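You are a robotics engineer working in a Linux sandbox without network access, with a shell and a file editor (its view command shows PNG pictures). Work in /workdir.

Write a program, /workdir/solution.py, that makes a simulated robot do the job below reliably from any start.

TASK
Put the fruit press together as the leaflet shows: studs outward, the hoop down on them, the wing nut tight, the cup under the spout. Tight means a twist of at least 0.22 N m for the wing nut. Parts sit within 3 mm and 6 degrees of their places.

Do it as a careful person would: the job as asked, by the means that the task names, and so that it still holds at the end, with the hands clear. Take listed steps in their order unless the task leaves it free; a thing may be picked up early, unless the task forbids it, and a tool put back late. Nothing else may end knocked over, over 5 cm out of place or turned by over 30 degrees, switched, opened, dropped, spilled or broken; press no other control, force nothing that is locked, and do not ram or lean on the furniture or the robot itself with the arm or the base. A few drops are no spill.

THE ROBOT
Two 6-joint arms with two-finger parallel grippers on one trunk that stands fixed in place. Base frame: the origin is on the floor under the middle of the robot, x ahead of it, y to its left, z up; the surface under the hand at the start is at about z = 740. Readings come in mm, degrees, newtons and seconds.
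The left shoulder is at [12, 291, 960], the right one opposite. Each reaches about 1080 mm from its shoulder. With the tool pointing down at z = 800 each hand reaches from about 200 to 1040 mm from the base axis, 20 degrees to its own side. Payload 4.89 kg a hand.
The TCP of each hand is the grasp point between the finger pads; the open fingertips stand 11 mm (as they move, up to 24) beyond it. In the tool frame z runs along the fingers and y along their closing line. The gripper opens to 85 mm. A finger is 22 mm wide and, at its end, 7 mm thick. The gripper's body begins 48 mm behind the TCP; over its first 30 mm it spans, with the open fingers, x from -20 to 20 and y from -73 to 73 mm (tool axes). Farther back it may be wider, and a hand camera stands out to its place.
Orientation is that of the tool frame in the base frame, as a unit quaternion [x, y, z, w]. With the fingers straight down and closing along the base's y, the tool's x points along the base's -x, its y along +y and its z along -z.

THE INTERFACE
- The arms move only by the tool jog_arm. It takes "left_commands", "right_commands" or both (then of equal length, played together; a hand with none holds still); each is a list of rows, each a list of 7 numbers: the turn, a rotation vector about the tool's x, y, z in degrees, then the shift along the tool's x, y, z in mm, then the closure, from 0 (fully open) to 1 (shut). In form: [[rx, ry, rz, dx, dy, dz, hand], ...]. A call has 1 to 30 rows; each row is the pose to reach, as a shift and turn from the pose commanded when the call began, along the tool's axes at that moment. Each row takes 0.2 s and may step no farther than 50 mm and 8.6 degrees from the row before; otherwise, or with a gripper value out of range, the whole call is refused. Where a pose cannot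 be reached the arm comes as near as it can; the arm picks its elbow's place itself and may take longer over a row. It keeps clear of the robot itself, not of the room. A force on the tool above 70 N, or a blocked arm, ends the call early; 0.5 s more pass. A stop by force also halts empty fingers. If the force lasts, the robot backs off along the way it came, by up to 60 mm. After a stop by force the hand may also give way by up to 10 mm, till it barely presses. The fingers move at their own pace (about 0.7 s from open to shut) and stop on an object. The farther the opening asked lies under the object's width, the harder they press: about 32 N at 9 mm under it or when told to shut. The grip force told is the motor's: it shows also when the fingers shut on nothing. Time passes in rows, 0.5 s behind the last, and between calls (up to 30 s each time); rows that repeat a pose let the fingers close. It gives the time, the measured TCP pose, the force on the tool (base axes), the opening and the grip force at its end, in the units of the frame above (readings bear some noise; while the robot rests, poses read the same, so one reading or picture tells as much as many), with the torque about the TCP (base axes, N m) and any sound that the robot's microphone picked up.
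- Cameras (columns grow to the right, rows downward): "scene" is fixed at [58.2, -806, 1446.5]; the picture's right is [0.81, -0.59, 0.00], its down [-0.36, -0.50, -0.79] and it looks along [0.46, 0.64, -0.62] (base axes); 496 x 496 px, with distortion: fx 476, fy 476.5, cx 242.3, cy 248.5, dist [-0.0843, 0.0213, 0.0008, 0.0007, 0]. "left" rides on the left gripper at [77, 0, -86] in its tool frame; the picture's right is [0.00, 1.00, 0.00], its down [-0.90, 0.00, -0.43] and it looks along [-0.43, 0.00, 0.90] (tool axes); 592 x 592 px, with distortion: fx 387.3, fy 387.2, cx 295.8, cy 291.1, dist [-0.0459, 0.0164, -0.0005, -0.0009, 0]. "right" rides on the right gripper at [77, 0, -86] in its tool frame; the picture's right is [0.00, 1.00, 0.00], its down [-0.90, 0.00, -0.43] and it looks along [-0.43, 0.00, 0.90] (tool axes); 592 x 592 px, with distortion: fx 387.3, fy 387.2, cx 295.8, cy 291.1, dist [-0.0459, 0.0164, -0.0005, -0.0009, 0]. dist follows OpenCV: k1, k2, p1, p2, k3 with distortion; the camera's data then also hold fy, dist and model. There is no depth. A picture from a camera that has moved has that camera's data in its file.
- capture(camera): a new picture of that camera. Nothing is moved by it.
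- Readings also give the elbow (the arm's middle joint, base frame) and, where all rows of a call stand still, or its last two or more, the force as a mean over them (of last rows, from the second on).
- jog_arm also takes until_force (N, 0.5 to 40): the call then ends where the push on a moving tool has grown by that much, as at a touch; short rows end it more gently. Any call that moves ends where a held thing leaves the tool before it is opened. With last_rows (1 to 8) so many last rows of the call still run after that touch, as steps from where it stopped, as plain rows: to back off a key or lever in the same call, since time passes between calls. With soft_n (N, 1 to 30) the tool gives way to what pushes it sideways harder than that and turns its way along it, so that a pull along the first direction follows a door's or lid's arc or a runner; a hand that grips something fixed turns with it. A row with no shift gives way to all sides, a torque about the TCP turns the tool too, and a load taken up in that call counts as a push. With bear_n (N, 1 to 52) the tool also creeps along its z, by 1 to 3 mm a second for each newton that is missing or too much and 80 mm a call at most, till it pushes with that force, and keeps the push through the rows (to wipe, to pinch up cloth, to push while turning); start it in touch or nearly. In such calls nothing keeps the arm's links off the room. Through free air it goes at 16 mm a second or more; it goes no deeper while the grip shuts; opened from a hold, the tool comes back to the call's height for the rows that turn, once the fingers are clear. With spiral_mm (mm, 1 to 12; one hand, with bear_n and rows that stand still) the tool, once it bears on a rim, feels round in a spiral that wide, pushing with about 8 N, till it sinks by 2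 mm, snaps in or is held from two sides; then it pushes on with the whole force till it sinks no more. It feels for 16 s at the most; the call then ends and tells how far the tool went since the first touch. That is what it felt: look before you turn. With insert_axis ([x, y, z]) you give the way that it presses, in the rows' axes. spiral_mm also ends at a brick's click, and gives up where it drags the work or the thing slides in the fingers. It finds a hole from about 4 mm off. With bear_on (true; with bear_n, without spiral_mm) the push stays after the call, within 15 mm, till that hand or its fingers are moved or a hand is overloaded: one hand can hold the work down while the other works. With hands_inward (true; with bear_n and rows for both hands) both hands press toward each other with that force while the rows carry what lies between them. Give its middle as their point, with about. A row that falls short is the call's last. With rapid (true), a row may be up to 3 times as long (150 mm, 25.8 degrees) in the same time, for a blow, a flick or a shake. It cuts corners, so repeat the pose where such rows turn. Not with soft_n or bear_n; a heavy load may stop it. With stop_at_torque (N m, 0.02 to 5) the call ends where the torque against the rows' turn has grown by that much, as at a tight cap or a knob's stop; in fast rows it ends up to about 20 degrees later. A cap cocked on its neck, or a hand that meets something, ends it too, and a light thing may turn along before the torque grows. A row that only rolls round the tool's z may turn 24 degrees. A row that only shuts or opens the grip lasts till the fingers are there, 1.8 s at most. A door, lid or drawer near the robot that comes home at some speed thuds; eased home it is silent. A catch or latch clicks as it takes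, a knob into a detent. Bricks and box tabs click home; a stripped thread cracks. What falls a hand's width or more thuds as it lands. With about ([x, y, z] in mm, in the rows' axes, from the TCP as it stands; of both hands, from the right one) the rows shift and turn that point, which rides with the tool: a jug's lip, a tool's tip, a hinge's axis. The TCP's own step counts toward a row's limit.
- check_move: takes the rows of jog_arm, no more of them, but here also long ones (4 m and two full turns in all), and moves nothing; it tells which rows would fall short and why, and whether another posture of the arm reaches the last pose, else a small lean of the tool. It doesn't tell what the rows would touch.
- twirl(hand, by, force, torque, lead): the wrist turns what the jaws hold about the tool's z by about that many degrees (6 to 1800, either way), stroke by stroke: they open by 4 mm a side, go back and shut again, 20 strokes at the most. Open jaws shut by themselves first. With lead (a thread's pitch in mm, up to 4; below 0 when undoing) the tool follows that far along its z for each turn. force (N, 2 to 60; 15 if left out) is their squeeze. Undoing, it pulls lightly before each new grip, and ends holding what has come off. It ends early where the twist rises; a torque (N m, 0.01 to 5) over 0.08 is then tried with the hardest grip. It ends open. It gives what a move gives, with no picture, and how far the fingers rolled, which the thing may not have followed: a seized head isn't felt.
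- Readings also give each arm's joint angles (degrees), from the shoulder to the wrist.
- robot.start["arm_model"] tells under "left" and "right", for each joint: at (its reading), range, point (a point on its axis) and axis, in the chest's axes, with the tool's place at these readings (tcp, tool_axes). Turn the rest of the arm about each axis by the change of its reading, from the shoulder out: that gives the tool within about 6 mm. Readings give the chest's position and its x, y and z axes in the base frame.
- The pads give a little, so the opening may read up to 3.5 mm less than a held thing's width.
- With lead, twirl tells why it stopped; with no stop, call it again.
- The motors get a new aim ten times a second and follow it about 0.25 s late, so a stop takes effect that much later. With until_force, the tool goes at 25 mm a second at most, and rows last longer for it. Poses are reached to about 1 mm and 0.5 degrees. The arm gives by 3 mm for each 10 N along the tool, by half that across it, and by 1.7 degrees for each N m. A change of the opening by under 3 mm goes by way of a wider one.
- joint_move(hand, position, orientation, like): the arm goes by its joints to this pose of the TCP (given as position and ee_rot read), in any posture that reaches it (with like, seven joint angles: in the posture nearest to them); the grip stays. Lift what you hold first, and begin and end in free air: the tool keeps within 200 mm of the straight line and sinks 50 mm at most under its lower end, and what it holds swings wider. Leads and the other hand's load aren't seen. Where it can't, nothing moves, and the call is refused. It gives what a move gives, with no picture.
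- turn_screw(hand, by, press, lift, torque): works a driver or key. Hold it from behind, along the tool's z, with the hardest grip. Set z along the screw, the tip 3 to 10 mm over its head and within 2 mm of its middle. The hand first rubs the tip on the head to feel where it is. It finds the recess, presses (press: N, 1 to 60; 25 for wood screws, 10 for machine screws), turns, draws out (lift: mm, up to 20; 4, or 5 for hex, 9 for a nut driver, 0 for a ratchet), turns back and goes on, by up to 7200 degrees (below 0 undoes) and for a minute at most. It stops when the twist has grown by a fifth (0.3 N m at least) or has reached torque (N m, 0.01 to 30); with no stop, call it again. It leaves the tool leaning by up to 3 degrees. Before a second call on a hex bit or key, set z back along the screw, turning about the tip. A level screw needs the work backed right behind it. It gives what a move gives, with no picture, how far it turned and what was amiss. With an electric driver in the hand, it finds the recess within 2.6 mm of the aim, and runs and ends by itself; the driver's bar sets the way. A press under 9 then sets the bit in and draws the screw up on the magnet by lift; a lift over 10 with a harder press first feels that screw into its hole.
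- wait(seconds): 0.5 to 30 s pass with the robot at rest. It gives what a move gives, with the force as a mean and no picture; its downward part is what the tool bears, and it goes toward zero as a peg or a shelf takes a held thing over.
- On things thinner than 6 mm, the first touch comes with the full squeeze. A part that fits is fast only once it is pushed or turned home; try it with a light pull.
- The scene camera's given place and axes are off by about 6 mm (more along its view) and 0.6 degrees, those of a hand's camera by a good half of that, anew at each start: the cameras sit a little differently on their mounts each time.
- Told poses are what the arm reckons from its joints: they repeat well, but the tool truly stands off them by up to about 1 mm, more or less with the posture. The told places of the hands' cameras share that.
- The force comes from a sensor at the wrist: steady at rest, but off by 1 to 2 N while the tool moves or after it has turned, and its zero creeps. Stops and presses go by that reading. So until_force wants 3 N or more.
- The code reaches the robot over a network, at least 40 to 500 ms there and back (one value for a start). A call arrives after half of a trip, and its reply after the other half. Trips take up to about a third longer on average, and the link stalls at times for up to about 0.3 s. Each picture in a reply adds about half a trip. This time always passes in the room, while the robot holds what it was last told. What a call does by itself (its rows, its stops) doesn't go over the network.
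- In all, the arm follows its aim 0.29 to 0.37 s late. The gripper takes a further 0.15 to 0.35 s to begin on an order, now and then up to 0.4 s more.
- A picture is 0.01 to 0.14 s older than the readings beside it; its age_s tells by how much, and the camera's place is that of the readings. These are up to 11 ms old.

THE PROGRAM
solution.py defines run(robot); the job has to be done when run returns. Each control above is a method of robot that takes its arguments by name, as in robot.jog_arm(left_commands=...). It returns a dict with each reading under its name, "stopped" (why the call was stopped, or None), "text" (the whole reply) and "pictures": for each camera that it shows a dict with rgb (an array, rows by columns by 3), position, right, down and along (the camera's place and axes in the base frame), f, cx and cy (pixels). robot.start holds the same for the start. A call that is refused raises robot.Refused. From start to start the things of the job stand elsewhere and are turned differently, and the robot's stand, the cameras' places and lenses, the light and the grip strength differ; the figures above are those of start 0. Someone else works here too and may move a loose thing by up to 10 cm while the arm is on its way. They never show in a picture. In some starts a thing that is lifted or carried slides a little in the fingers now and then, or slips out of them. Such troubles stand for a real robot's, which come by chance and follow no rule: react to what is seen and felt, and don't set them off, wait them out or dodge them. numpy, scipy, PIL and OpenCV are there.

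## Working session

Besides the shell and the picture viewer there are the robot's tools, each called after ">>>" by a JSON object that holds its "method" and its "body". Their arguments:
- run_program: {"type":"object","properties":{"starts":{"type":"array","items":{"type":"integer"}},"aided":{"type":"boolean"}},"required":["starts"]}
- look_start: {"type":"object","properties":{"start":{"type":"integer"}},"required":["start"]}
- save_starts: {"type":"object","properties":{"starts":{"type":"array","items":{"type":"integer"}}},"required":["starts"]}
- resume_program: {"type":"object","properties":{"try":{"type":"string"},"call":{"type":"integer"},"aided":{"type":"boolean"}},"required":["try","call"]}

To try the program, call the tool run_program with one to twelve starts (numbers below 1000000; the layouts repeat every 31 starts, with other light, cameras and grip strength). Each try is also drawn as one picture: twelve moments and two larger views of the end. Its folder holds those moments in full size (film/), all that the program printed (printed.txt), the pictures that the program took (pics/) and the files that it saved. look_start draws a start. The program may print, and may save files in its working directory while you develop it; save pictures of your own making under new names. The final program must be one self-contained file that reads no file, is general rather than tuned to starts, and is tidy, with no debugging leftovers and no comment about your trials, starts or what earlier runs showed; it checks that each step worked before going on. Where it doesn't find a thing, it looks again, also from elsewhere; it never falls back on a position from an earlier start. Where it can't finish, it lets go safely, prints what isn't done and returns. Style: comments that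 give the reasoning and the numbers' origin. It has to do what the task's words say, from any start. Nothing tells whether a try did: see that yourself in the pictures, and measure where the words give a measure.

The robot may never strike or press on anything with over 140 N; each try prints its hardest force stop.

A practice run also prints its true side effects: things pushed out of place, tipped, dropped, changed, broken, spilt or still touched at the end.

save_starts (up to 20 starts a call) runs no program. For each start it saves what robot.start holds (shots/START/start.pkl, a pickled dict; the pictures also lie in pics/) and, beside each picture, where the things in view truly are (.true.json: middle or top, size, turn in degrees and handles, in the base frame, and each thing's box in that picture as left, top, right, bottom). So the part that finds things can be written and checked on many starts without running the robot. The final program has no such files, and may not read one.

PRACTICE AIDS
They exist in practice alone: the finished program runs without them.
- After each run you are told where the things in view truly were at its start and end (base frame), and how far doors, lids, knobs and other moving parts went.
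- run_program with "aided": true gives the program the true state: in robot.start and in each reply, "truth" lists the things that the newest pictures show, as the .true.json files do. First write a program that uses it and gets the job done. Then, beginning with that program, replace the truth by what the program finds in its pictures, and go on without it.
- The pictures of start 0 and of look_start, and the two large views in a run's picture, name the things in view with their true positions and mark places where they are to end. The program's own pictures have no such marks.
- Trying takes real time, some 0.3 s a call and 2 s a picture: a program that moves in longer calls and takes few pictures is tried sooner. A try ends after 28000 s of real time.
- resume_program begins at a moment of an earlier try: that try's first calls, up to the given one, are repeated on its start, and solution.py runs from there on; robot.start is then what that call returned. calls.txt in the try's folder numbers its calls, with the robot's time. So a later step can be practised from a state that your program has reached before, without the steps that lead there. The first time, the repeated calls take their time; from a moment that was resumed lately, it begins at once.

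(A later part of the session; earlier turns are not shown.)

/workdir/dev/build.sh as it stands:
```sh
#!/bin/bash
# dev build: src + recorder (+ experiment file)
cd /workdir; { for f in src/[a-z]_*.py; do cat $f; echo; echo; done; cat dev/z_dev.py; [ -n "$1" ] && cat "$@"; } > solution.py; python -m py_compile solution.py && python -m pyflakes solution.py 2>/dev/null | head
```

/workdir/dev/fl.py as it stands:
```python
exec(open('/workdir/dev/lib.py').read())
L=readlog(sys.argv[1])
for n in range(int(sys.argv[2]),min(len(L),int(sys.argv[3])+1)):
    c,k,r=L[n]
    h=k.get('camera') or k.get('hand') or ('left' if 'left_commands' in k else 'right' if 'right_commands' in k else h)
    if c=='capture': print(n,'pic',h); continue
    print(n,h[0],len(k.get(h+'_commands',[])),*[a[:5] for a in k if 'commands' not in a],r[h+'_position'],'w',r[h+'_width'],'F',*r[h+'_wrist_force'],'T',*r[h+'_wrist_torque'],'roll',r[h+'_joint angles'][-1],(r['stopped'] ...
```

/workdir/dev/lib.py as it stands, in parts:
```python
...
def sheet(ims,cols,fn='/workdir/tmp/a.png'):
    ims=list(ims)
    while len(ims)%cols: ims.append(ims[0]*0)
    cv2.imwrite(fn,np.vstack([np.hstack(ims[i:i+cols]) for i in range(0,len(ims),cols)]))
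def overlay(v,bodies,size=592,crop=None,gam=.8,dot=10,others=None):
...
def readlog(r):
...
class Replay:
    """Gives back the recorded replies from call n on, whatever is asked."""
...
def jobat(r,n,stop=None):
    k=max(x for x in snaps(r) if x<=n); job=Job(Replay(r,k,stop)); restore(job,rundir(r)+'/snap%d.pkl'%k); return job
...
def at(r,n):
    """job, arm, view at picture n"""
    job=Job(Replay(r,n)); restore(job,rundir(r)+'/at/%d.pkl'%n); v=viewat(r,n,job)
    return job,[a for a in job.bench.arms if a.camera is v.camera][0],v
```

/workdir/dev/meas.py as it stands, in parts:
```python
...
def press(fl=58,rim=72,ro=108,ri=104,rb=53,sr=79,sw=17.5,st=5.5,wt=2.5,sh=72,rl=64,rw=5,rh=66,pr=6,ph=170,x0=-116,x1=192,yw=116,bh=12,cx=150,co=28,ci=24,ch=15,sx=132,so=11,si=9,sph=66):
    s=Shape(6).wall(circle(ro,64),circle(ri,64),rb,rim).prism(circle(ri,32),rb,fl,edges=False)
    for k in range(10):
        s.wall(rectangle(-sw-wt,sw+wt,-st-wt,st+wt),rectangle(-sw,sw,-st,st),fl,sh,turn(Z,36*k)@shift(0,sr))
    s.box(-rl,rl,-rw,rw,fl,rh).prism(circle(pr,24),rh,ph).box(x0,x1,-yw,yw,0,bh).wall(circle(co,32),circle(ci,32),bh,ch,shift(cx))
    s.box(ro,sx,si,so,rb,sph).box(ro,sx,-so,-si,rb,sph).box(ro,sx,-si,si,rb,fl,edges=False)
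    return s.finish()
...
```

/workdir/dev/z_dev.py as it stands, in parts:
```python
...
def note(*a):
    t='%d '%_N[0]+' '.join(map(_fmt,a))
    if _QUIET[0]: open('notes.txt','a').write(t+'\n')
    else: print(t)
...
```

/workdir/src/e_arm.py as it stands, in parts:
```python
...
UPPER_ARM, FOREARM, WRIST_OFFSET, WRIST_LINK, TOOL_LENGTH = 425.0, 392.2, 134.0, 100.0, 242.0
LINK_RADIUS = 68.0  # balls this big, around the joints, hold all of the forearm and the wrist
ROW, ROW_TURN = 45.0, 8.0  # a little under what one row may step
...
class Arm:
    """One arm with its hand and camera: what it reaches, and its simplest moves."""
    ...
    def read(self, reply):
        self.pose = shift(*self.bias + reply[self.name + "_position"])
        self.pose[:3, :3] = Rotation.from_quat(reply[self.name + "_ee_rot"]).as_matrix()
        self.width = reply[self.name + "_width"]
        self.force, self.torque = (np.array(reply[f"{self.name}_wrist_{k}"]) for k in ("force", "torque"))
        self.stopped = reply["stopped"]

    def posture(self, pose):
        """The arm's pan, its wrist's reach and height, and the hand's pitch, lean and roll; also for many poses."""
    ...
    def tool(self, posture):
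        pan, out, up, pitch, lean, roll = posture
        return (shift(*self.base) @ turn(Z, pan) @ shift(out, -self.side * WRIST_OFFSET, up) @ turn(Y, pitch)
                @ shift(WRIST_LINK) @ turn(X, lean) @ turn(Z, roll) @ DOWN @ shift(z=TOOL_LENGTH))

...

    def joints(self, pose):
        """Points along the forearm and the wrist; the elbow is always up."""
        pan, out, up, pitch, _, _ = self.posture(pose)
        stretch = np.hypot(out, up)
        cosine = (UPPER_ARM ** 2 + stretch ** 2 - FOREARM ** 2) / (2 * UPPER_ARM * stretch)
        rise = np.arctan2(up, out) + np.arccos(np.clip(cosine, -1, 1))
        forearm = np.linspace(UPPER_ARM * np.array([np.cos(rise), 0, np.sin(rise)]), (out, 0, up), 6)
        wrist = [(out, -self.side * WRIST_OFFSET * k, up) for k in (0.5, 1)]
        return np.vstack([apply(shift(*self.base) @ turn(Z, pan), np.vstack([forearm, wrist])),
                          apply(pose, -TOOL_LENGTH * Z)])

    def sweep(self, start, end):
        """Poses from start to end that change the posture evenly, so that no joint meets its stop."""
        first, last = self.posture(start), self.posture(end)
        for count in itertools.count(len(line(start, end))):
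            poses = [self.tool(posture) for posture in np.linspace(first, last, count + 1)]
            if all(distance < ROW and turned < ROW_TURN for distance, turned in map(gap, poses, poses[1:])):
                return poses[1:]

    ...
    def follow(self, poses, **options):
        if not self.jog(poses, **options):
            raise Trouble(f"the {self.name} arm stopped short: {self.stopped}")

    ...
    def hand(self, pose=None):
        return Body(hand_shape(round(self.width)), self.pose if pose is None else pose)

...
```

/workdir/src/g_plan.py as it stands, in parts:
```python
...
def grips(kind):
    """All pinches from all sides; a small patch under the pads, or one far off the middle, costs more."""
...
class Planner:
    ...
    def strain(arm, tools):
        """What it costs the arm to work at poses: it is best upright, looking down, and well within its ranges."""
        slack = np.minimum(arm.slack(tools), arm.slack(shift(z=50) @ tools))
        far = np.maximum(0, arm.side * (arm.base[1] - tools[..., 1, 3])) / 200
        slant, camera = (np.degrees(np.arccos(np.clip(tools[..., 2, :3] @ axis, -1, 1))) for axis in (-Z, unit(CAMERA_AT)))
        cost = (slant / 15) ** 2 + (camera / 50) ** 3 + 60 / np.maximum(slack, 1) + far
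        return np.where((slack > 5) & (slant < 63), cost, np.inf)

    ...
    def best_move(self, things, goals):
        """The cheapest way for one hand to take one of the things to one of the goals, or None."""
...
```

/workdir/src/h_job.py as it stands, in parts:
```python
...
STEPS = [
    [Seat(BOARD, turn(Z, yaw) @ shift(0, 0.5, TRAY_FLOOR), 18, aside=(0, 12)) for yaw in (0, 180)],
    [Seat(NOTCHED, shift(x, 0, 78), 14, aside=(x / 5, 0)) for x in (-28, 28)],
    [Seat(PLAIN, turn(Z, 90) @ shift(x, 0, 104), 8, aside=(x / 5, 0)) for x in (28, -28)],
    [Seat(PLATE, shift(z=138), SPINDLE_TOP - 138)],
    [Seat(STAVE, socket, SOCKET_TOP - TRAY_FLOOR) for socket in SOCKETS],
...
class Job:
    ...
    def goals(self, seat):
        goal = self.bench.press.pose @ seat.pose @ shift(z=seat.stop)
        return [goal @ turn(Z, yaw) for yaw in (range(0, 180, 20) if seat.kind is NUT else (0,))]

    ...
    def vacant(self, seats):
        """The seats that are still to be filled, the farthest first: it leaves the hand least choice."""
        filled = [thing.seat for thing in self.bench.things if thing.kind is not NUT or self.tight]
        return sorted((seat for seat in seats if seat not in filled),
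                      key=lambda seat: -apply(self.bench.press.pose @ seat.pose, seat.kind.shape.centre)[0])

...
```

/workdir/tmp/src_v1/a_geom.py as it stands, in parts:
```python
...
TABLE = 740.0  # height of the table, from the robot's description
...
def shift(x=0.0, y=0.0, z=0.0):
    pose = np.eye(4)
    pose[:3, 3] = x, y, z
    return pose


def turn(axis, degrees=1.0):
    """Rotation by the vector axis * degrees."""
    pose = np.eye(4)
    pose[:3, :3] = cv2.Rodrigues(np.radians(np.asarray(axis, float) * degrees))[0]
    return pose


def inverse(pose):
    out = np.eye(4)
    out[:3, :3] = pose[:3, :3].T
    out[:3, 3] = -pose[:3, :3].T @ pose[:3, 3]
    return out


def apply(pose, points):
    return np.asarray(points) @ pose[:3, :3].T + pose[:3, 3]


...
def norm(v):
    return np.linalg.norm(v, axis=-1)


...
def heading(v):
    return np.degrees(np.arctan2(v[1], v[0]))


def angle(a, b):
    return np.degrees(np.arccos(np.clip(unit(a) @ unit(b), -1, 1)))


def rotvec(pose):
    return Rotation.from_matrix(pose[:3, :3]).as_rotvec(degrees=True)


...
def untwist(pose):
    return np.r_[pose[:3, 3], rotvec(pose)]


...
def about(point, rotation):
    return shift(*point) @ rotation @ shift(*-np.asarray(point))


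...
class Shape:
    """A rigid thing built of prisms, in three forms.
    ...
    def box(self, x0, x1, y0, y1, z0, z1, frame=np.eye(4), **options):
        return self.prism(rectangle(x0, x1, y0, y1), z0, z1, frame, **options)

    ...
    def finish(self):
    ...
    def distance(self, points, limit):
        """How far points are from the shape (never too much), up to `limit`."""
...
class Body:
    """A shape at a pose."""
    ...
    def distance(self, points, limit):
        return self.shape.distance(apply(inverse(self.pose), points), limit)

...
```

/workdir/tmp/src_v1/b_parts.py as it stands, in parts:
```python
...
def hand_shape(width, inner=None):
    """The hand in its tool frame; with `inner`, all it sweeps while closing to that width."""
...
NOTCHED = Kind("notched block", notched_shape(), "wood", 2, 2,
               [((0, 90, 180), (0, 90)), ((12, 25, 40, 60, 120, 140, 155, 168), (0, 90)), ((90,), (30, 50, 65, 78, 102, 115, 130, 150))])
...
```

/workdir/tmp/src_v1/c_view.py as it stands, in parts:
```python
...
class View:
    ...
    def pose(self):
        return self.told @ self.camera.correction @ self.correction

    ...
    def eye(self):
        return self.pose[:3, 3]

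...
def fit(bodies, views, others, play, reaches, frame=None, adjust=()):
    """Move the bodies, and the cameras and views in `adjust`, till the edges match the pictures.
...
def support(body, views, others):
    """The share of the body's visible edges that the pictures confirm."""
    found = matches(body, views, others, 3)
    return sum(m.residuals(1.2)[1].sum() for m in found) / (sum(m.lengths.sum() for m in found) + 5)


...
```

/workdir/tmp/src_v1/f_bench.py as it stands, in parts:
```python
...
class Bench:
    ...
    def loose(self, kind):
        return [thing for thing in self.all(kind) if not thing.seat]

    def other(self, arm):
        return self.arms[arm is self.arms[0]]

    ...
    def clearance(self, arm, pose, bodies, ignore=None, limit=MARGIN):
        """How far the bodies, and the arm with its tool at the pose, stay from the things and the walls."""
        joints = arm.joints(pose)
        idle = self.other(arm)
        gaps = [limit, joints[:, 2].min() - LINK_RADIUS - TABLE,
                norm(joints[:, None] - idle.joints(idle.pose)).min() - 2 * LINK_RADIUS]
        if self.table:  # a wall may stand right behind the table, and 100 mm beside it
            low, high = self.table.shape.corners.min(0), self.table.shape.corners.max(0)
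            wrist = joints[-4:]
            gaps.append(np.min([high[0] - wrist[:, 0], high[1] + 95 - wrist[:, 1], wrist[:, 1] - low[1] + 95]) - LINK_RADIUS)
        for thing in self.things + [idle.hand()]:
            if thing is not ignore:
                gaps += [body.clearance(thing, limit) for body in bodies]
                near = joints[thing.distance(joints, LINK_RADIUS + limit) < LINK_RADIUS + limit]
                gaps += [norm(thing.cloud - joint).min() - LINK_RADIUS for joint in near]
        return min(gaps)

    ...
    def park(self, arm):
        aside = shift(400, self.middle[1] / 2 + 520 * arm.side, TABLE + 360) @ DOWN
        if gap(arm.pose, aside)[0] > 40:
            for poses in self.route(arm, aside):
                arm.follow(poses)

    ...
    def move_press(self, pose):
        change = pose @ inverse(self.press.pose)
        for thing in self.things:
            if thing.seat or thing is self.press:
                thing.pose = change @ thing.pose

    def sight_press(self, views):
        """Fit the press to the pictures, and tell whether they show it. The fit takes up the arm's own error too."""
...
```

```bash
cd /workdir && python dev/fl.py 017_start67 440 449; python dev/fl.py 017_start67 573 577; cat > tmp/tx.py <<'E'
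exec(open('/workdir/dev/lib.py').read())
import re
for a in sys.argv[1:]:
    r,n=a.split(':'); L=readlog(r); c,k,rep=L[int(n)]
    h='left' if 'left_commands' in k else 'right'
    T=[l for l in rep['text'].split('\n') if not re.match(r'(left|right|chest|clock)[_ :]',l)]
    print(a,len(k.get(h+'_commands',[])),' | '.join(T)[:700],rep[h+'_position'],rep[h+'_joint angles'])
E
python tmp/tx.py 017_start67:575 017_start72:583 017_start74:278 017_start74:296 017_start74:304
```

```text
440 l 2 [655.3, -95.2, 943.3] w 58.0 F -0.7 -3.0 -0.5 T 0.37 0.0 0.0 roll 161.6 
441 l 8 until [655.6, -95.0, 936.8] w 58.0 F -0.1 -0.2 0.2 T 0.1 -0.04 -0.01 roll 162.1 row 7 (left hand): the force on the tool changed by as much
442 l 2 [655.5, -95.0, 936.8] w 58.0 F 1.7 -2.9 1.2 T 0.12 -0.03 0.0 roll 162.0 
443 l 22 stop_ [656.4, -95.7, 935.9] w 58.0 F 4.1 3.5 2.7 T -0.34 0.08 0.07 roll -6.4 
444 l 21 stop_ [655.4, -95.1, 935.1] w 58.0 F 3.7 2.7 2.8 T -0.25 0.09 0.04 roll -165.6 
445 l 1 [655.4, -95.1, 935.1] w 58.0 F 3.7 2.7 3.0 T -0.24 0.08 0.04 roll -165.6 
446 l 1 [655.4, -95.1, 935.1] w 58.0 F 3.8 3.3 2.9 T -0.32 0.08 0.04 roll -165.6 
447 l 6 [654.8, -96.9, 974.4] w 45.2 F 0.9 1.3 -0.8 T -0.14 0.05 0.0 roll -165.4 row 6 (left hand): the held thing left the tool; the comman
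448 l 1 [654.5, -96.6, 975.3] w 45.2 F 0.7 1.5 -0.7 T -0.19 0.04 -0.01 roll -165.4 
449 l 6 [654.6, -96.5, 1024.7] w 45.2 F 0.4 1.6 -0.8 T -0.19 0.01 -0.01 roll -165.4 
573 r 4 [690.7, -361.2, 793.0] w 55.6 F -0.1 0.0 -0.9 T 0.0 -0.02 -0.03 roll -2.0 
574 r 16 [641.5, -273.7, 871.8] w 55.6 F -8.4 -2.6 -5.0 T 0.53 -1.29 -0.21 roll -71.6 
575 r 5 [640.8, -273.1, 811.3] w 55.6 F -8.8 -2.2 -4.8 T 0.46 -1.34 -0.21 roll -72.1 
576 r 14 [692.3, -362.3, 859.2] w 55.6 F 0.1 0.2 -0.7 T -0.02 0.03 -0.02 roll -2.3 
577 r 5 [691.9, -361.5, 798.8] w 55.6 F 0.2 0.3 -0.5 T -0.05 0.05 -0.02 roll -1.7 
017_start67:575 5  [640.8, -273.1, 811.3] [-4.7, 27.5, 0.0, 112.5, 144.5, 75.7, -72.1]
017_start72:583 5  [581.2, -105.2, 812.7] [13.6, 27.8, 0.0, 113.3, 150.3, 78.1, -53.3]
017_start74:278 22  [288.3, 205.7, 999.3] [63.6, 23.6, 0.0, 85.1, 113.8, 104.4, -108.5]
017_start74:296 12  [294.3, 193.7, 879.9] [59.5, 32.6, 0.0, 86.0, 112.8, 95.7, 82.7]
017_start74:304 17  [305.3, 254.9, 954.6] [59.6, 35.0, 0.0, 70.7, 102.2, 90.9, 107.6]
```

```bash
cd /workdir && cat > tmp/tx.py <<'E'
exec(open('/workdir/dev/lib.py').read())
import re
for a in sys.argv[1:]:
    r,n=a.split(':'); n=int(n); L=readlog(r); c,k,rep=L[n]
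    h='left' if 'left_commands' in k else 'right'
    def P(rep):
        p=shift(*rep[h+'_position']); p[:3,:3]=Rotation.from_quat(rep[h+'_ee_rot']).as_matrix(); return p
    row=k[h+'_commands'][-1]; goal=P(L[n-1][2])@shift(*row[3:6])@turn(row[:3])
    arm=Arm(Replay(r,0),h)
    print(a,len(k[h+'_commands']),'err',untwist(inverse(goal)@P(rep)),'goal',arm.posture(goal),'got',arm.posture(P(rep)),rep[h+'_joint angles'],'dt',round(rep['clock']-L[n-1][2]['clock'],1))
print([k for k in rep if 'left' not in k and 'right' not in k]); print(rep['text'][-300:])
E
python tmp/tx.py 017_start67:574 017_start67:575 017_start72:583 017_start72:671 017_start74:278 017_start74:296 017_start74:304; grep -n "None" runs/017_start75/notes.txt; python - <<'E'
import pickle
s=pickle.load(open('/workdir/shots/0/start.pkl','rb'))
print({k:v for k,v in s['arm_model']['right'].items() if k in('range','point')})
E
```

```text
017_start67:574 16 err [ 0.16 -0.21 -0.56  0.17 -0.16  0.11] goal [ -4.65 449.13 137.02  -4.65  14.22  71.75] got [ -4.73 448.2  136.99  -4.84  14.33  71.66] [-4.7, 21.2, 0.0, 110.2, 136.4, 75.7, -71.6] dt 4.4
017_start67:575 5 err [ 0.09  0.53  0.44 -0.08  0.07 -0.25] goal [ -4.7  448.85  77.35  -4.64  14.34  71.82] got [ -4.66 448.84  77.14  -4.55  14.29  72.05] [-4.7, 27.5, 0.0, 112.5, 144.5, 75.7, -72.1] dt 1.9
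017_start72:583 5 err [ 0.3  -0.16  0.08  0.44  0.24  0.24] goal [ 13.39 444.84  71.15  -8.82  12.33  53.76] got [ 13.55 444.3   70.8   -9.08  11.85  53.3 ] [13.6, 27.8, 0.0, 113.3, 150.3, 78.1, -53.3] dt 1.8
017_start72:671 5 err [ 0.39 -0.23  0.03 -0.18 -0.03  0.13] goal [   6.    432.36   50.84   -5.51   29.67 -101.06] got [   6.07  431.66   50.66   -5.74   29.6  -101.36] [6.1, 29.1, 0.0, 115.8, 150.6, 60.4, 101.3] dt 1.8
017_start74:278 22 err [ 53.71 108.85  18.67   3.82   8.35 -93.83] goal [ 53.67 602.3  303.26  -6.68  -5.21  24.5 ] got [ 63.62 541.44 263.69  -5.12 -14.45 108.46] [63.6, 23.6, 0.0, 85.1, 113.8, 104.4, -108.5] dt 2.8
259:576 TROUBLE the right arm stopped short: None
263:587 TROUBLE the right arm stopped short: None
{'range': [[-170.0, 170.0], [-95.0, 112.0], [0.0, 0.0], [2.0, 164.0], [-66.0, 273.0], [-170.0, 170.0], [-175.0, 175.0]], 'point': [[60.0, -420.0, 0.0], [84.7, -284.2, 0.0], [84.7, -284.2, 0.0], [130.6, -425.7, 419.1], [507.6, -494.2, 336.5], [530.4, -369.3, 336.5], [628.7, -387.3, 236.6]]}Traceback (most recent call last):
  File "/workdir/tmp/tx.py", line 8, in <module>
    row=k[h+'_commands'][-1]; goal=P(L[n-1][2])@shift(*row[3:6])@turn(row[:3])
                                   ~^^^^^^^^^^^
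  File "/workdir/tmp/tx.py", line 7, in P
    p=shift(*rep[h+'_position']); p[:3,:3]=Rotation.from_quat(rep[h+'_ee_rot']).as_matrix(); return p
             ~~~^^^^^^^^^^^^^^^
KeyError: 'right_position'
```

```bash
cd /workdir && python - <<'E'
p='src/f_bench.py'; s=open(p).read()
s=s.replace('''        change = pose @ inverse(self.press.pose)
        for thing in self.things:
            if thing.seat or thing is self.press:
''','''        change, self.press.pose = pose @ inverse(self.press.pose), pose
        for thing in self.things:
            if thing.seat:
''')
open(p,'w').write(s)
E
cat > dev/x4.py <<'E'
def experiment(robot):
    import re
    job=Job(robot); b=job.bench; b.middle=np.array([570,235,0.])
    for a in b.arms: b.park(a)
    a=b.arms[1]
    a.follow(a.sweep(a.pose,a.tool([20,500,330,0,0,0])))
    for out,up in itertools.product((250,400,550,700,790),(60,260)):
        if np.hypot(out,up)>813: out=760
        P=[a.tool([20,out,up,0,0,0])]+[a.tool([p,out,up,0,0,0]) for p in range(34,92,3)]
        rows=[np.r_[rotvec(s),s[:3,3],0].round(3).tolist() for s in (inverse(a.pose)@p for p in P)]
        r=robot.check_move(right_commands=rows)
        note(out,up,r['text'][:330].replace('\n',' | '))
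    note(list(r))
E
dev/build.sh dev/x4.py
```

```text
(no output)
```

>>> {"method": "resume_program", "body": {"try": "017_start74", "call": 1}}

```text
start 74: the program ran to its end; ended at 11 s after 13 calls; force stops 0; side effects: none; picture: runs/018_start74/film.png
truly, at the start (base frame, mm): press base middle [569.0, 198.0, 825.0], turned -93.0 degrees; basket stave middle [383.0, 343.0, 789.0], turned -73.0 degrees; basket stave middle [450.0, 572.0, 789.0], turned 17.0 degrees; basket stave middle [413.0, 715.0, 789.0], turned 21.0 degrees; basket stave middle [294.0, 202.0, 789.0], turned -9.0 degrees; basket stave middle [636.0, 405.0, 789.0], turned -74.0 degrees; basket stave middle [282.0, 532.0, 789.0], turned 43.0 degrees; basket stave middle [295.0, 733.0, 789.0], turned -19.0 degrees; basket stave middle [477.0, 458.0, 747.0], turned 106.0 degrees; basket stave middle [369.0, 632.0, 799.0], turned 59.0 degrees; basket stave middle [553.0, 428.0, 789.0], turned 168.0 degrees; iron hoop middle [593.0, 614.0, 748.0], turned 76.0 degrees; half round board middle [333.0, -108.0, 754.0], turned -101.0 degrees; notched block middle [476.0, -34.0, 757.0], turned -100.0 degrees; plain block middle [633.0, -63.0, 757.0], turned -165.0 degrees; half round board middle [439.0, -162.0, 754.0], turned -87.0 degrees
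truly, at the end (base frame, mm): press base middle [569.0, 198.0, 825.0], turned -93.0 degrees; basket stave middle [383.0, 343.0, 789.0], turned -73.0 degrees; basket stave middle [450.0, 572.0, 789.0], turned 17.0 degrees; basket stave middle [413.0, 715.0, 789.0], turned 21.0 degrees; basket stave middle [294.0, 202.0, 789.0], turned -9.0 degrees; basket stave middle [636.0, 405.0, 789.0], turned -74.0 degrees; basket stave middle [282.0, 532.0, 789.0], turned 43.0 degrees; basket stave middle [295.0, 733.0, 789.0], turned -19.0 degrees; basket stave middle [477.0, 458.0, 747.0], turned 106.0 degrees; basket stave middle [369.0, 632.0, 799.0], turned 59.0 degrees; basket stave middle [553.0, 428.0, 789.0], turned 168.0 degrees; iron hoop middle [593.0, 614.0, 748.0], turned 76.0 degrees; half round board middle [333.0, -108.0, 754.0], turned -101.0 degrees; notched block middle [476.0, -34.0, 757.0], turned -100.0 degrees; plain block middle [633.0, -63.0, 757.0], turned -165.0 degrees; half round board middle [439.0, -162.0, 754.0], turned -87.0 degrees
```

```bash
cd /workdir && cat $(ls -d runs/* | tail -1)/notes.txt
```

```text
4 250 60 right hand would fall short: row 7, 8, 9, 10, 11, 12, 13, 14, 15, 16, 17, 18, 19, 20, 21 (row 7: the arm would meet the robot's body; short by 22.0 mm and 3.0 degrees; no clear posture reaches the last pose from here)
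5 250 260 right hand would fall short: row 17, 18, 19, 20, 21 (row 17: the arm would meet the robot's body; short by 6.0 mm and 1.0 degrees; no clear posture reaches the last pose from here; it does with the tool turned by [10.0, 11.0, 0.0] degrees about the base axes)
6 400 60 right hand would fall short: row 10, 11, 12, 13, 14, 15, 16, 17, 18, 19, 20, 21 (row 10: the arm would meet the robot's body; short by 5.0 mm and 1.0 degrees; no clear posture reaches the last pose from here)
7 400 260 right hand would fall short: row 19, 20, 21 (row 19: the arm would meet the robot's body; short by 26.0 mm and 3.0 degrees; no clear posture reaches the last pose from here; it does with the tool turned by [-30.0, -1.0, 0.0] degrees about the base axes)
8 550 60 right hand would fall short: row 12, 13, 14, 15, 16, 17, 18, 19, 20, 21 (row 12: the arm would meet the other arm; short by 9.0 mm and 1.0 degrees; no clear posture reaches the last pose from here)
9 550 260 right hand would fall short: row 11, 12, 13, 14, 15, 16, 17, 18, 19, 20, 21 (row 11: the arm would meet the other arm; short by 16.0 mm and 1.0 degrees; another posture of the arm reaches the last pose)
10 700 60 right hand would fall short: row 12, 13, 14, 15, 16, 17, 18, 19, 20, 21 (row 12: the arm would meet the other arm; short by 25.0 mm and 2.0 degrees; no clear posture reaches the last pose from here)
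11 700 260 right hand would fall short: row 12, 13, 14, 15, 16, 17, 18, 19, 20, 21 (row 12: the arm would meet the other arm; short by 7.0 mm and 0.0 degrees; no clear posture reaches the last pose from here; it does with the tool turned by [0.0, -15.0, 0.0] degrees about the base axes)
12 790 60 right hand would fall short: row 12, 13, 14, 15, 16, 17, 18, 19, 20, 21 (row 12: the arm would meet the other arm; short by 13.0 mm and 1.0 degrees; no clear posture reaches the last pose from here)
13 760 260 right hand would fall short: row 14, 15, 16, 17, 18, 19, 20, 21 (row 14: the arm would meet the other arm; short by 36.0 mm and 2.0 degrees; no clear posture reaches the last pose from here; it does with the tool turned by [30.0, 1.0, 0.0] degrees about the base axes)
13 ['stopped', 'text', 'right hand would fall short', 'pictures']
13 END real 15 cpu 0 clock 9
```

```bash
cd /workdir && python - <<'E'
p='src/e_arm.py'; s=open(p).read()
a=s.index("    def joints("); b=s.index("    def sweep(")
s=s[:a]+'''    def joints(self, pose):
        """Points along the arm, the last four on its wrist; the elbow is always up."""
        pan, out, up, pitch, _, _ = self.posture(pose)
        stretch = np.hypot(out, up)
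        cosine = (UPPER_ARM ** 2 + stretch ** 2 - FOREARM ** 2) / (2 * UPPER_ARM * stretch)
        rise = np.arctan2(up, out) + np.arccos(np.clip(cosine, -1, 1))
        elbow, wrist = UPPER_ARM * np.array([np.cos(rise), 0, np.sin(rise)]), np.array([out, 0, up])
        inward = -self.side * WRIST_OFFSET * Y
        links = np.vstack([np.linspace(0, elbow, 6) + inward, np.linspace(elbow, wrist, 6), wrist + inward / 2, wrist + inward])
        return np.vstack([apply(shift(*self.base) @ turn(Z, pan), links), apply(pose, -TOOL_LENGTH * Z)])

'''+s[b:]
s=s.replace("LINK_RADIUS = 68.0  # balls this big, around the joints, hold all of the forearm and the wrist","LINK_RADIUS = 68.0  # balls this big, around the joints, hold all of the arm\nTRUNK = Body(Shape(200).box(-150, 110, -300, 300, 0, 1500).finish(), np.eye(4))  # as check_move tells of it")
open(p,'w').write(s)
p='src/f_bench.py'; s=open(p).read()
s=s.replace('''        joints = arm.joints(pose)
        idle = self.other(arm)
        gaps = [limit, joints[:, 2].min() - LINK_RADIUS - TABLE,
                norm(joints[:, None] - idle.joints(idle.pose)).min() - 2 * LINK_RADIUS]
''','''        idle = self.other(arm)
        joints, idle_joints = arm.joints(pose), idle.joints(idle.pose)
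        wrist = joints[-4:]
        gaps = [limit, joints[:, 2].min() - LINK_RADIUS - TABLE, TRUNK.distance(wrist, 200).min() - LINK_RADIUS,
                norm(joints[:, None] - idle_joints).min() - 2 * LINK_RADIUS]
        gaps += [body.distance(idle_joints, 200).min() - LINK_RADIUS for body in bodies]
''')
s=s.replace("            wrist = joints[-4:]\n            gaps.append","            gaps.append").replace("self.things + [idle.hand()]","self.things + [idle.hand(), TRUNK]")
open(p,'w').write(s)
E
cat > tmp/t.py <<'E'
exec(open('/workdir/dev/lib.py').read())
job=Job(Replay('018_start74',3)); b=job.bench; a=b.arms[1]
for (out,up),k in zip(itertools.product((250,400,550,700,790),(60,260)),(7,17,10,19,12,11,12,12,12,14)):
    if np.hypot(out,up)>813: out=760
    print(out,up,[round(b.clearance(a,p,[a.hand(p)],None,99)) for p in (a.tool([34+3*(j-2),out,up,0,0,0]) for j in (k-2,k-1,k))])
for n in (278,296,304):
    job=Job(Replay('017_start74',n)); b=job.bench; a=b.arms[1]; print(b.clearance(a,a.pose,[a.hand()],None,99))
E
python tmp/t.py; for s in 66 68 69 74 75 72; do echo == $s; grep -E -A${A:-0} "gather|studied|aside|no move|gone" runs/017_start$s/notes.txt | grep -v "^--" | sed 's/array//g' | cut -c1-200; done
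```

```text
250 60 [-35, -41, -55]
250 260 [-173, -187, -194]
400 60 [-17, -11, -20]
400 260 [-173, -195, -188]
550 60 [-27, -16, -13]
550 260 [-11, -4, 1]
700 60 [-4, 2, -26]
700 260 [-4, 2, -13]
790 60 [-15, -17, -18]
760 260 [-3, -17, -47]
-10.11577494455807
-18.489639883640272
-25.044794189541555
== 66
43 gather [] missing []
111   aside [599.9 -500 740] [0 0 1]
133 gather [('notched block', ([ 584., -493.,  757.]), ([ 0., -0.,  1.]), 0.71)] missing []
352 gone stave [693 230 789] 0.09
352 gather [] missing [('stave', 1)]
426 gather [] missing [('stave', 1)]
573 no move stave
610 gather [('stave', ([727., 229., 747.]), ([ 0. , -1. ,  0.1]), 0.84)] missing []
610 no move stave
645 gather [] missing []
645 no move stave
678 gather [] missing []
678 no move stave
710 gather [] missing []
== 68
43 gather [] missing []
69   aside [785.3 -459.8 740] [0 0 1]
388   aside [889.4 149.6 740] [0 0 1]
404   aside [894.8 149.6 740] [0 0 1]
420   aside [894.8 149.6 740] [0 0 1]
434   aside [894.8 149.6 740] [0 0 1]
448   aside [894.8 149.6 740] [0 0 1]
462   aside [894.8 149.6 740] [0 0 1]
476   aside [894.8 149.6 740] [0 0 1]
490   aside [894.8 149.6 740] [0 0 1]
504   aside [894.8 149.6 740] [0 0 1]
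518   aside [894.8 149.6 740] [0 0 1]
532   aside [894.8 149.6 740] [0 0 1]
546   aside [894.8 149.6 740] [0 0 1]
560   aside [894.8 149.6 740] [0 0 1]
574   aside [894.8 149.6 740] [0 0 1]
== 69
42 gather [] missing [('stave', 1)]
70 gather [] missing [('stave', 1)]
137   aside [745.9 -300 740] [0 0 1]
380 no move stave
417 gather [('stave', ([737., 443., 754.]), ([-0.1, -1. ,  0.3]), 0.71)] missing []
424 studied [736.8 443.8 751.9] [-0.7 -9.7 2.2] 0.78 0.06
431   aside [687.4 -151.6 740] [0 0 1]
451 gather [('stave', ([ 766., -108.,  747.]), ([-0. , -1. ,  0.1]), 0.82)] missing []
458 studied [765.6 -107.5 747] [0 -9.9 1.1] 0.79 2.21
465   aside [741.7 -302.7 740] [0 0 1]
== 74
42 gather [('stave', ([477., 458., 747.]), ([-0. , -1. ,  0.1]), 0.85)] missing [('stave', 1)]
70 gather [] missing [('stave', 1)]
84 gather [('half-round board', ([ 438., -163.,  754.]), ([0., 0., 1.]), 0.78)] missing [('stave', 1)]
117 gather [('half-round board', ([ 334., -107.,  754.]), ([-0.,  0.,  1.]), 0.78)] missing [('stave', 1)]
152 gather [('notched block', ([ 529., -318.,  752.]), ([ 1., -0.,  0.]), 0.83)] missing [('stave', 1)]
179 gather [] missing [('stave', 1)]
179 studied [529.1 -318.4 752.3] [10 0 0] 0.83 0.00
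186   aside [633.1 -256.5 794] [0 -1 0]
290 gone stave [291.4 204.3 789] 0.20
290 gather [('stave', ([288., 181., 748.]), ([-0.1, -1. ,  0.1]), 0.86)] missing [('stave', 1)]
302 gather [] missing [('stave', 1)]
== 75
42 gather [('stave', ([673., 510., 745.]), ([-0. , -1. ,  0.1]), 0.84), ('stave', ([685., 444., 748.]), ([ 0.,  1., -0.]), 0.79)] missing []
187 studied [685.1 443 748.1] [0 10 0] 0.81 8.64
267 studied [673.9 508.6 746.5] [0.2 -9.9 1.2] 0.85 3.68
601 gather [] missing [('wing nut', 1)]
601 no move wing nut
635 gather [] missing [('wing nut', 1)]
635 no move wing nut
670 gather [] missing [('wing nut', 1)]
== 72
42 gather [('stave', ([520., 327., 757.]), ([-0.1, -1. ,  0.3]), 0.83)] missing []
179 studied [519.8 326.8 756.5] [-1.2 -9.6 2.6] 0.84 0.22
```

```bash
cd /workdir && cat > dev/n.sh <<'E'
#!/bin/bash
# n.sh run from to
awk -v a=$2 -v b=$3 '$1>=a && $1<=b' /workdir/runs/$1/notes.txt | grep -vE "snap t|~|  other" | sed 's/array//g; s/; the commanded pose.*//' | cut -c1-190
E
chmod +x dev/n.sh; dev/n.sh 017_start66 100 135; dev/n.sh 017_start66 255 352 | grep -v "peck"; dev/n.sh 017_start66 255 352 | grep peck | head -14;  dev/n.sh 017_start66 400 426
```

```text
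102   press [0.1 0 0 -0.1 0 0] 0.76
102   sits [0 1.7 -0.6 0.1 -0.3 -0.2] 0.74 0.00
106 pick right notched block 24 tilt 0 [-0.2 0.3] 0.73 0.00
110   width 24.00 24
111   aside [599.9 -500 740] [0 0 1]
114   load [-0.5 0.8 1 0 -0.3 0] 0.89 [-0.6 0.8 1.2 -0.1 -0.3 0] 0.85
121 pick right notched block 24 tilt 0 [0.2 -0.1] 0.86 0.00
125   width 24.00 24
127 STOPPED stopped in row 9 (right hand): the held thing left the tool
127 TROUBLE the right arm stopped short: stopped in row 9 (right hand): the held thing left the tool
133 gather [('notched block', ([ 584., -493.,  757.]), ([ 0., -0.,  1.]), 0.71)] missing []
135 pick right notched block 24 tilt 0 [0.4 0.1] 0.84 0.00
291   press [0.1 0 0.2 0 0 0] 0.71
291   load [-0.7 0.5 0 0.1 -0.1 0] 0.47 [-2.2 0.4 2.4 0.7 0.1 0.3] 0.52
337 TROUBLE the stave does not go in
352 gone stave [693 230 789] 0.09
352 gather [] missing [('stave', 1)]
255   peck -1 0 [0.4 0.2 22.1] True
259   peck 0 1 [0.4 -0.8 21.9] True
263   peck 0 -1 [0.4 -0.5 21.5] True
267   peck 1 1 [-0.7 -0.8 21.3] True
271   peck -1 -1 [0.4 -0.4 21.2] True
275   peck 1 -1 [0.1 0.1 21.4] True
279   peck -1 1 [-0.3 0.1 20.9] True
283   peck 2 0 [-0.1 -0.2 21.3] True
287   peck -2 0 [0.2 -0.6 21] True
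294   peck 0 0 [0.1 -0.6 17.9] True
298   peck 1 0 [-0.3 -0.2 18.1] True
302   peck -1 0 [-0.1 -0.1 17.9] True
306   peck 0 1 [-0.4 -0.2 21.5] True
310   peck 0 -1 [0.4 -0.3 21.4] True
403   peck 2 0 [0.2 0.3 24.8] True
407   peck -2 0 [0.3 0.3 24.7] True
411   press [-0.3 -0.2 0.3 0 0 0] 0.67
411   load [0.4 1 0.1 -0.2 -0.1 0.1] 0.28 [2.2 1.1 -0.2 -1.3 6.5 0.7] 0.34
411 TROUBLE the stave has shifted in the hand
426 gather [] missing [('stave', 1)]
```

```bash
cd /workdir && dev/n.sh 017_start66 232 251;  dev/n.sh 017_start66 353 372; python dev/fl.py 017_start66 244 252; cat > tmp/t.py <<'E'
exec(open('/workdir/dev/lib.py').read())
ims=[]
for n in (244,291,411):
    job,arm,v=at('017_start66',n); b=job.bench
    ims.append(overlay(v,[arm.load,b.press],500,others=b.things,dot=7))
ims.append(cv2.resize(cv2.imread(sorted(glob.glob('/workdir/runs/017_start66/film/*'))[4]),(500,500)))
sheet(ims,4)
job=jobat('017_start66',102); b=job.bench
for t in b.loose(NOTCHED): print(t.centre,t.stands)
seats=job.vacant(STEPS[1]); print(job.planner.best_move(b.loose(NOTCHED),job.goals(seats[0])))
E
python tmp/t.py
```

```text
232   press [0.3 -0.2 0.3 0 0 0] 0.74
232   sits [0.1 0.8 0.3 0.3 0 -0.3] 0.77 2.39
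236 pick right stave 9.80 tilt 15 [0.2 0] 0.77 5.17
240   width 9.90 9.80
244   press [0.2 0.2 0.3 -0.1 -0.1 0] 0.72
244   load [1.6 0.5 0.1 0.3 0.1 0] 0.46 [-0.1 0.6 1.4 0.1 12.7 0.3] 0.37
247   peck 0 0 [0 -0.1 22.2] True
251   peck 1 0 [0.7 0.3 22.1] True
356 pick right stave 9.80 tilt 15 [-0.5 -0.5] 0.71 4.97
360   width 9.90 9.80
364   press [-0.8 -0.7 -0.7 0 0 -0.2] 0.69
364   load [0.5 0.9 0 -0.9 -0.3 0.4] 0.67 [-1.2 0.6 -0.9 -1.3 3.7 0.7] 0.70
367   peck 0 0 [-0.1 0.1 22] True
371   peck 1 0 [-0.2 0.2 5] True
244 pic right
245 r 4 [850.0, 6.4, 936.0] w 9.9 F 0.2 -1.0 -1.0 T 0.17 0.04 0.04 roll 141.2 
246 r 2 [850.3, 6.6, 935.0] w 9.9 F -0.2 -0.8 3.2 T 0.11 0.07 0.01 roll 141.2 
247 r 21 until [850.4, 6.5, 935.0] w 9.9 F 0.0 0.1 0.7 T -0.03 -0.07 -0.02 roll 141.2 row 4 (right hand): the force on the tool changed by as muc
248 r 2 [850.3, 6.4, 938.0] w 9.9 F 0.3 -0.5 -0.7 T 0.08 0.04 0.01 roll 141.2 
249 r 3 [849.7, 5.8, 935.9] w 9.9 F 0.1 0.6 -0.5 T -0.06 0.03 -0.01 roll 141.1 
250 r 2 [849.6, 5.8, 935.1] w 9.9 F 0.0 -0.4 3.7 T 0.04 0.14 0.03 roll 141.1 
251 r 21 until [850.5, 6.1, 934.9] w 9.9 F -0.2 -0.1 0.6 T -0.02 -0.03 -0.01 roll 141.2 row 4 (right hand): the force on the tool changed by as muc
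252 r 2 [850.5, 6.3, 938.0] w 9.9 F -0.4 -0.2 -1.2 T 0.05 -0.06 -0.01 roll 141.2 
[ 839.19 -200.87  757.  ] True
None
```

View /workdir/tmp/a.png

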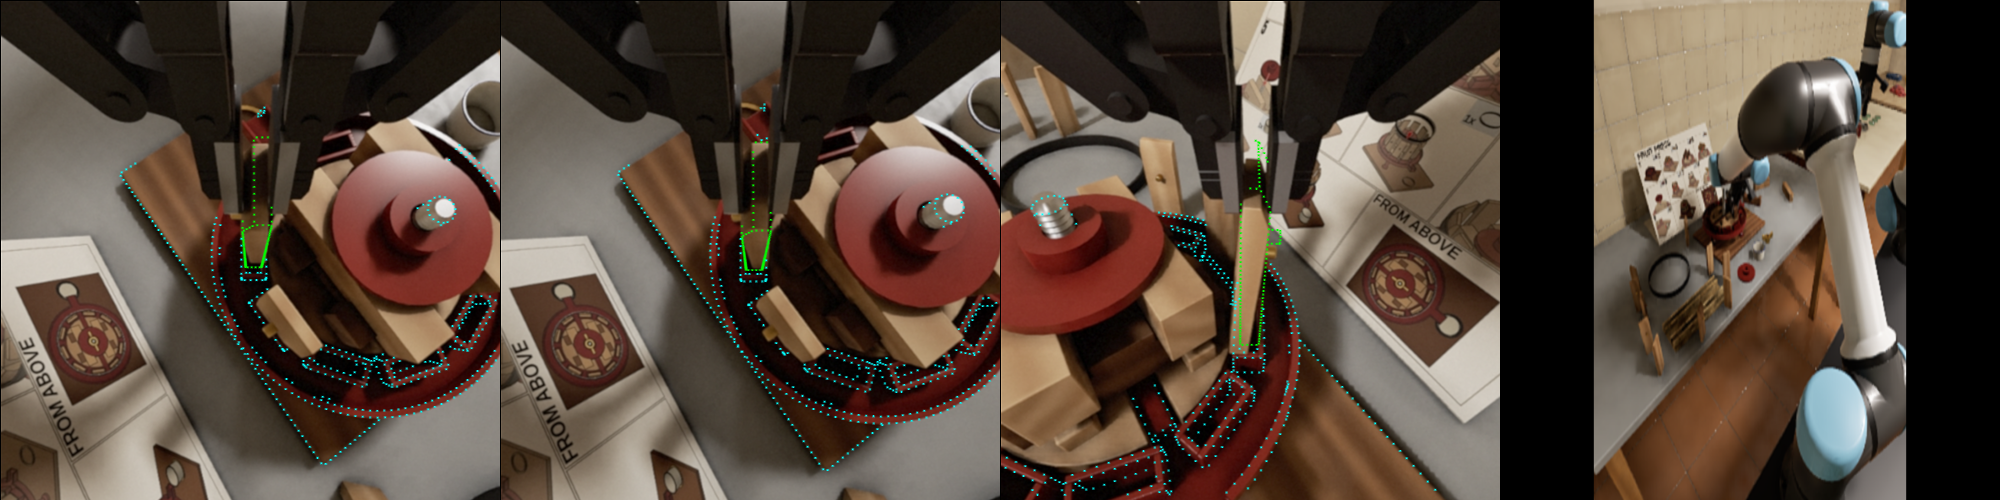

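```bash
cd /workdir && for s in 66 67 68 69 72 74 75; do echo -n "$s: "; awk '/ pick /{k=substr($4,1,3)} /  load/{printf " | %s",k} /peck/{gsub(/\]/,"",$7); printf " %s",$7}' runs/017_start$s/notes.txt; echo; done; cat > tmp/t.py <<'E'
exec(open('/workdir/dev/lib.py').read())
ims=[]
for n,dz in ((244,4.2),(291,3),(364,4),(411,6.7)):
    job,arm,v=at('017_start66',n); b=job.bench; t=arm.load; b.sight_press([v])
    p0=shift(z=-dz)@arm.pose@arm.hold; res=[]
    for a in (-8,-4,0,4,8):
        t.pose=about(apply(arm.pose,15*Z),turn(arm.pose[:3,1],a))@p0
        fr=shift(*t.pose[:3,3])@turn(Z,heading(arm.pose[:,1])-90)
        fit([t],[v],b.things,(4,1.5,0.3,1,4,1),(12,6,4,3),fr); res.append((support(t,[v],b.things),t.pose))
        print(n,a,round(res[-1][0],2),untwist(inverse(p0)@t.pose))
    t.pose=max(res,key=lambda e:e[0])[1]
    ims.append(overlay(v,[t],480,np.r_[apply(t.pose,[0,0,62]),42],others=b.things,dot=9,gam=.6))
sheet(ims,4)
E
python tmp/t.py | grep -v press
```

```text
66:  | hal 0.4 | hal 0.2 | not -1.5 | not | not -0.7 | pla -0.6 | pla 7.1 7.2 -0.6 | pre 0.4 | sta 1 | sta 22.2 22.1 22.1 21.9 21.5 21.3 21.2 21.4 20.9 21.3 21 | sta 17.9 18.1 17.9 21.5 21.4 21.6 21.3 21.5 21.5 21.8 21.5 | sta 22 5 22.4 4.7 22.2 22.8 22.7 24.7 24.4 24.8 24.7 | sta | sta -0.1 | sta 0 | sta 0 | sta -0.3 | sta -0.1 | sta -0.4 | sta 0.1 | sta 0.1
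67:  | hal -0.8 | hal -0.3 | not -0.4 | not -0.4 | pla -0.4 | pla -0.6 | pre -0.2 | sta -0.5 | sta -0.2 | sta 0 | sta -0.3 | sta 0.3 | sta 0 | sta 0.2 | sta 0.4 | sta -0.1 | sta -0.5 | hoo -2.8 | win -0.3
68:  | hal -0.1 | hal | hal 1.1 | not -0.1 | not -0.7 | pla -0.4 | pla -0.8 | pre 0 | sta 17.2 17.2 17.3 17.3 -0.7 | sta -0.1 | sta -0.2 | sta -0.4 | sta -0.6 | sta -0.2 | sta -0.6 | sta -0.3 | sta -0.1 | sta | sta | sta | sta | sta | sta | sta | sta | sta | sta | sta | sta | sta | sta
69:  | hal 0.1 | hal 0.6 | not -0.4 | not | not -0.6 | pla -0.7 | pla -0.7 | pre 0.2 | sta 0.2 | sta 0.3 | sta 0.3 | sta -0.4 | sta -0.2 | sta -0.3 | sta 0.3 | sta 0 | sta 0.1 | sta | sta | sta -0.4 | hoo -2.4 | win 0
72:  | hal -0.7 | hal 0.9 | not -0.5 | not -0.4 | pla -0.5 | pla -0.2 | pre -0.2 | sta 0 | sta 0.1 | sta 0.1 | sta -0.1 | sta -0.1 | sta 0.2 | sta 0 | sta -0.2 | sta 0 | sta 0.2 | hoo -2.9 | win -0.1
74:  | hal 0.2 | hal -0.3 | not -0.4 | not | not -0.2 | pla -0.4 | pla -0.8 | pre -0.3
75:  | hal -0.7 | hal 0.9 | not -1 | not -0.1 | pla -0.9 | pla -0.5 | pre -0.1 | sta 0 | sta -0.8 | sta 0 | sta -0.3 | sta 0.6 | sta -0.3 | sta -0.2 | sta -0.2 | sta -0.3 | sta -0.7 | hoo -2.6 | win -0.5
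244 -8 0.57 [ 9.66 -0.54  0.65 -0.68 -6.11 -0.38]
244 -4 0.75 [ 3.52 -2.43  0.16 -1.82 -2.4  -0.33]
244 0 0.53 [-3.34 -1.75  0.01 -1.41  2.17 -0.19]
244 4 0.5 [-7.96 -1.46  0.4  -1.26  5.16 -0.2 ]
244 8 0.37 [-14.21  -0.11   1.27  -0.53   7.41  -0.43]
291 -8 0.58 [13.59  0.11  0.46 -0.25 -7.54 -0.33]
291 -4 0.64 [ 4.53 -2.47 -0.04 -1.78 -1.8  -0.43]
291 0 0.72 [ 1.38 -3.69  0.06 -2.49  0.04 -0.28]
291 4 0.42 [-4.85 -1.53  0.47 -1.22  3.53 -0.27]
291 8 0.32 [-14.12  -0.17   1.45  -0.48   8.61  -0.41]
364 -8 0.7 [-2.94 -2.68  1.32 -1.17  3.61 -0.48]
364 -4 0.81 [ 2.64 -2.87  0.43 -1.31 -1.95 -0.55]
364 0 0.81 [ 2.57 -2.86  0.07 -1.31 -2.14 -0.6 ]
364 4 0.81 [ 2.63 -2.88  0.14 -1.31 -2.18 -0.49]
364 8 0.66 [ 8.75 -2.96  0.67 -1.43 -7.45 -0.74]
411 -8 0.59 [-9.01 -4.3   1.4  -2.35 10.11 -0.  ]
411 -4 0.6 [-6.37 -4.55  0.47 -2.59  7.66 -0.2 ]
411 0 0.29 [ 2.   -2.02  0.    0.27 -1.77 -0.11]
411 4 0.29 [ 3.51 -2.01  0.04  0.28 -3.53 -0.23]
411 8 0.26 [13.33 -1.42  0.52  0.54 -5.99 -0.01]
```

View /workdir/tmp/a.png

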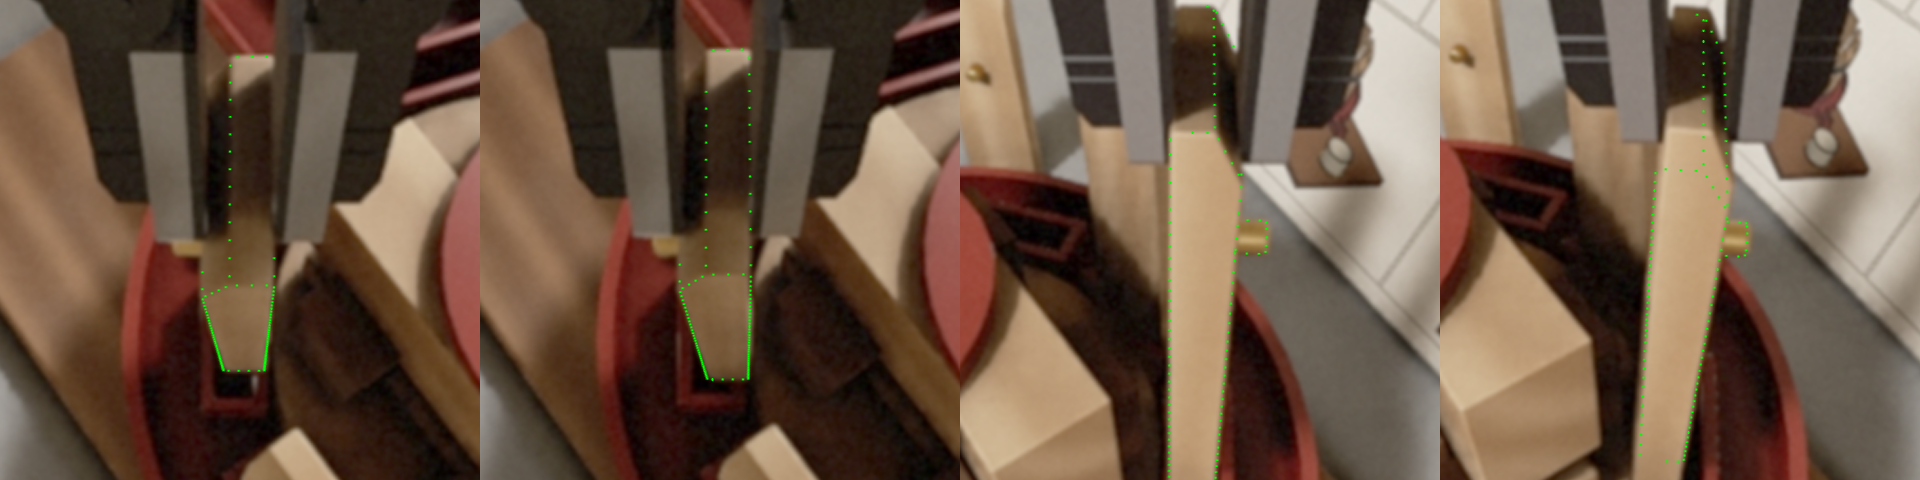

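```bash
cd /workdir && cat > tmp/t.py <<'E'
exec(open('/workdir/dev/lib.py').read())
job=jobat('017_start66',102); b=job.bench; P=job.planner; t=b.loose(NOTCHED)[0]
seats=job.vacant(STEPS[1]); a=b.arms[1]
for g in sorted(grips(NOTCHED),key=lambda g:g.cost+angle(g.frame[:3,2],-Z))[:8]:
  for nm,pose in (('pick',t.pose),('place',job.goals(seats[0])[0])):
    T=pose@g.frame
    o=round(g.width+4); hand=Body(hand_shape(o,round(g.width)),T)
    print(nm,g.width,apply(g.frame,24*Z).round(),P.strain(a,T).round(),[(x.kind.name,round(hand.clearance(x,9),1)) for x in b.things if x is not t and hand.clearance(x,9)<5])
print([untwist(inverse(b.press.pose@x.seat.pose)@x.pose) for x in b.things if x.seat])
E
python tmp/t.py
```

```text
pick 24 [-0.  0. 17.] 2.0 []
place 24 [-0.  0. 17.] 7.0 [('press', np.float64(-19.5))]
pick 24 [-0.  0. 17.] 7.0 []
place 24 [-0.  0. 17.] 7.0 [('press', np.float64(-19.5))]
pick 24 [-0.  0. 21.] 2.0 []
place 24 [-0.  0. 21.] 7.0 [('press', np.float64(-19.5))]
pick 24 [-0.  0. 21.] 7.0 []
place 24 [-0.  0. 21.] 7.0 [('press', np.float64(-19.5))]
pick 29.6 [ 0.  0. 27.] 3.0 []
place 29.6 [ 0.  0. 27.] 8.0 [('press', np.float64(4.9))]
pick 29.6 [ 0.  0. 27.] 2.0 []
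place 29.6 [ 0.  0. 27.] 8.0 [('press', np.float64(4.9))]
pick 24 [-0. 22. 17.] 2.0 []
place 24 [-0. 22. 17.] inf [('press', np.float64(-3.3)), ('half-round board', np.float64(3.2))]
pick 24 [-0. 22. 17.] 7.0 []
place 24 [-0. 22. 17.] inf [('press', np.float64(-3.3)), ('half-round board', np.float64(3.2))]
[array([-0.08,  0.02, -0.18, -0.53, -0.21,  0.16]), array([ 0.16,  1.22, -0.44,  0.06, -0.15,  0.11]), array([  0.05,  -1.69,  -0.57,   0.44,   0.23, 179.9 ])]
```

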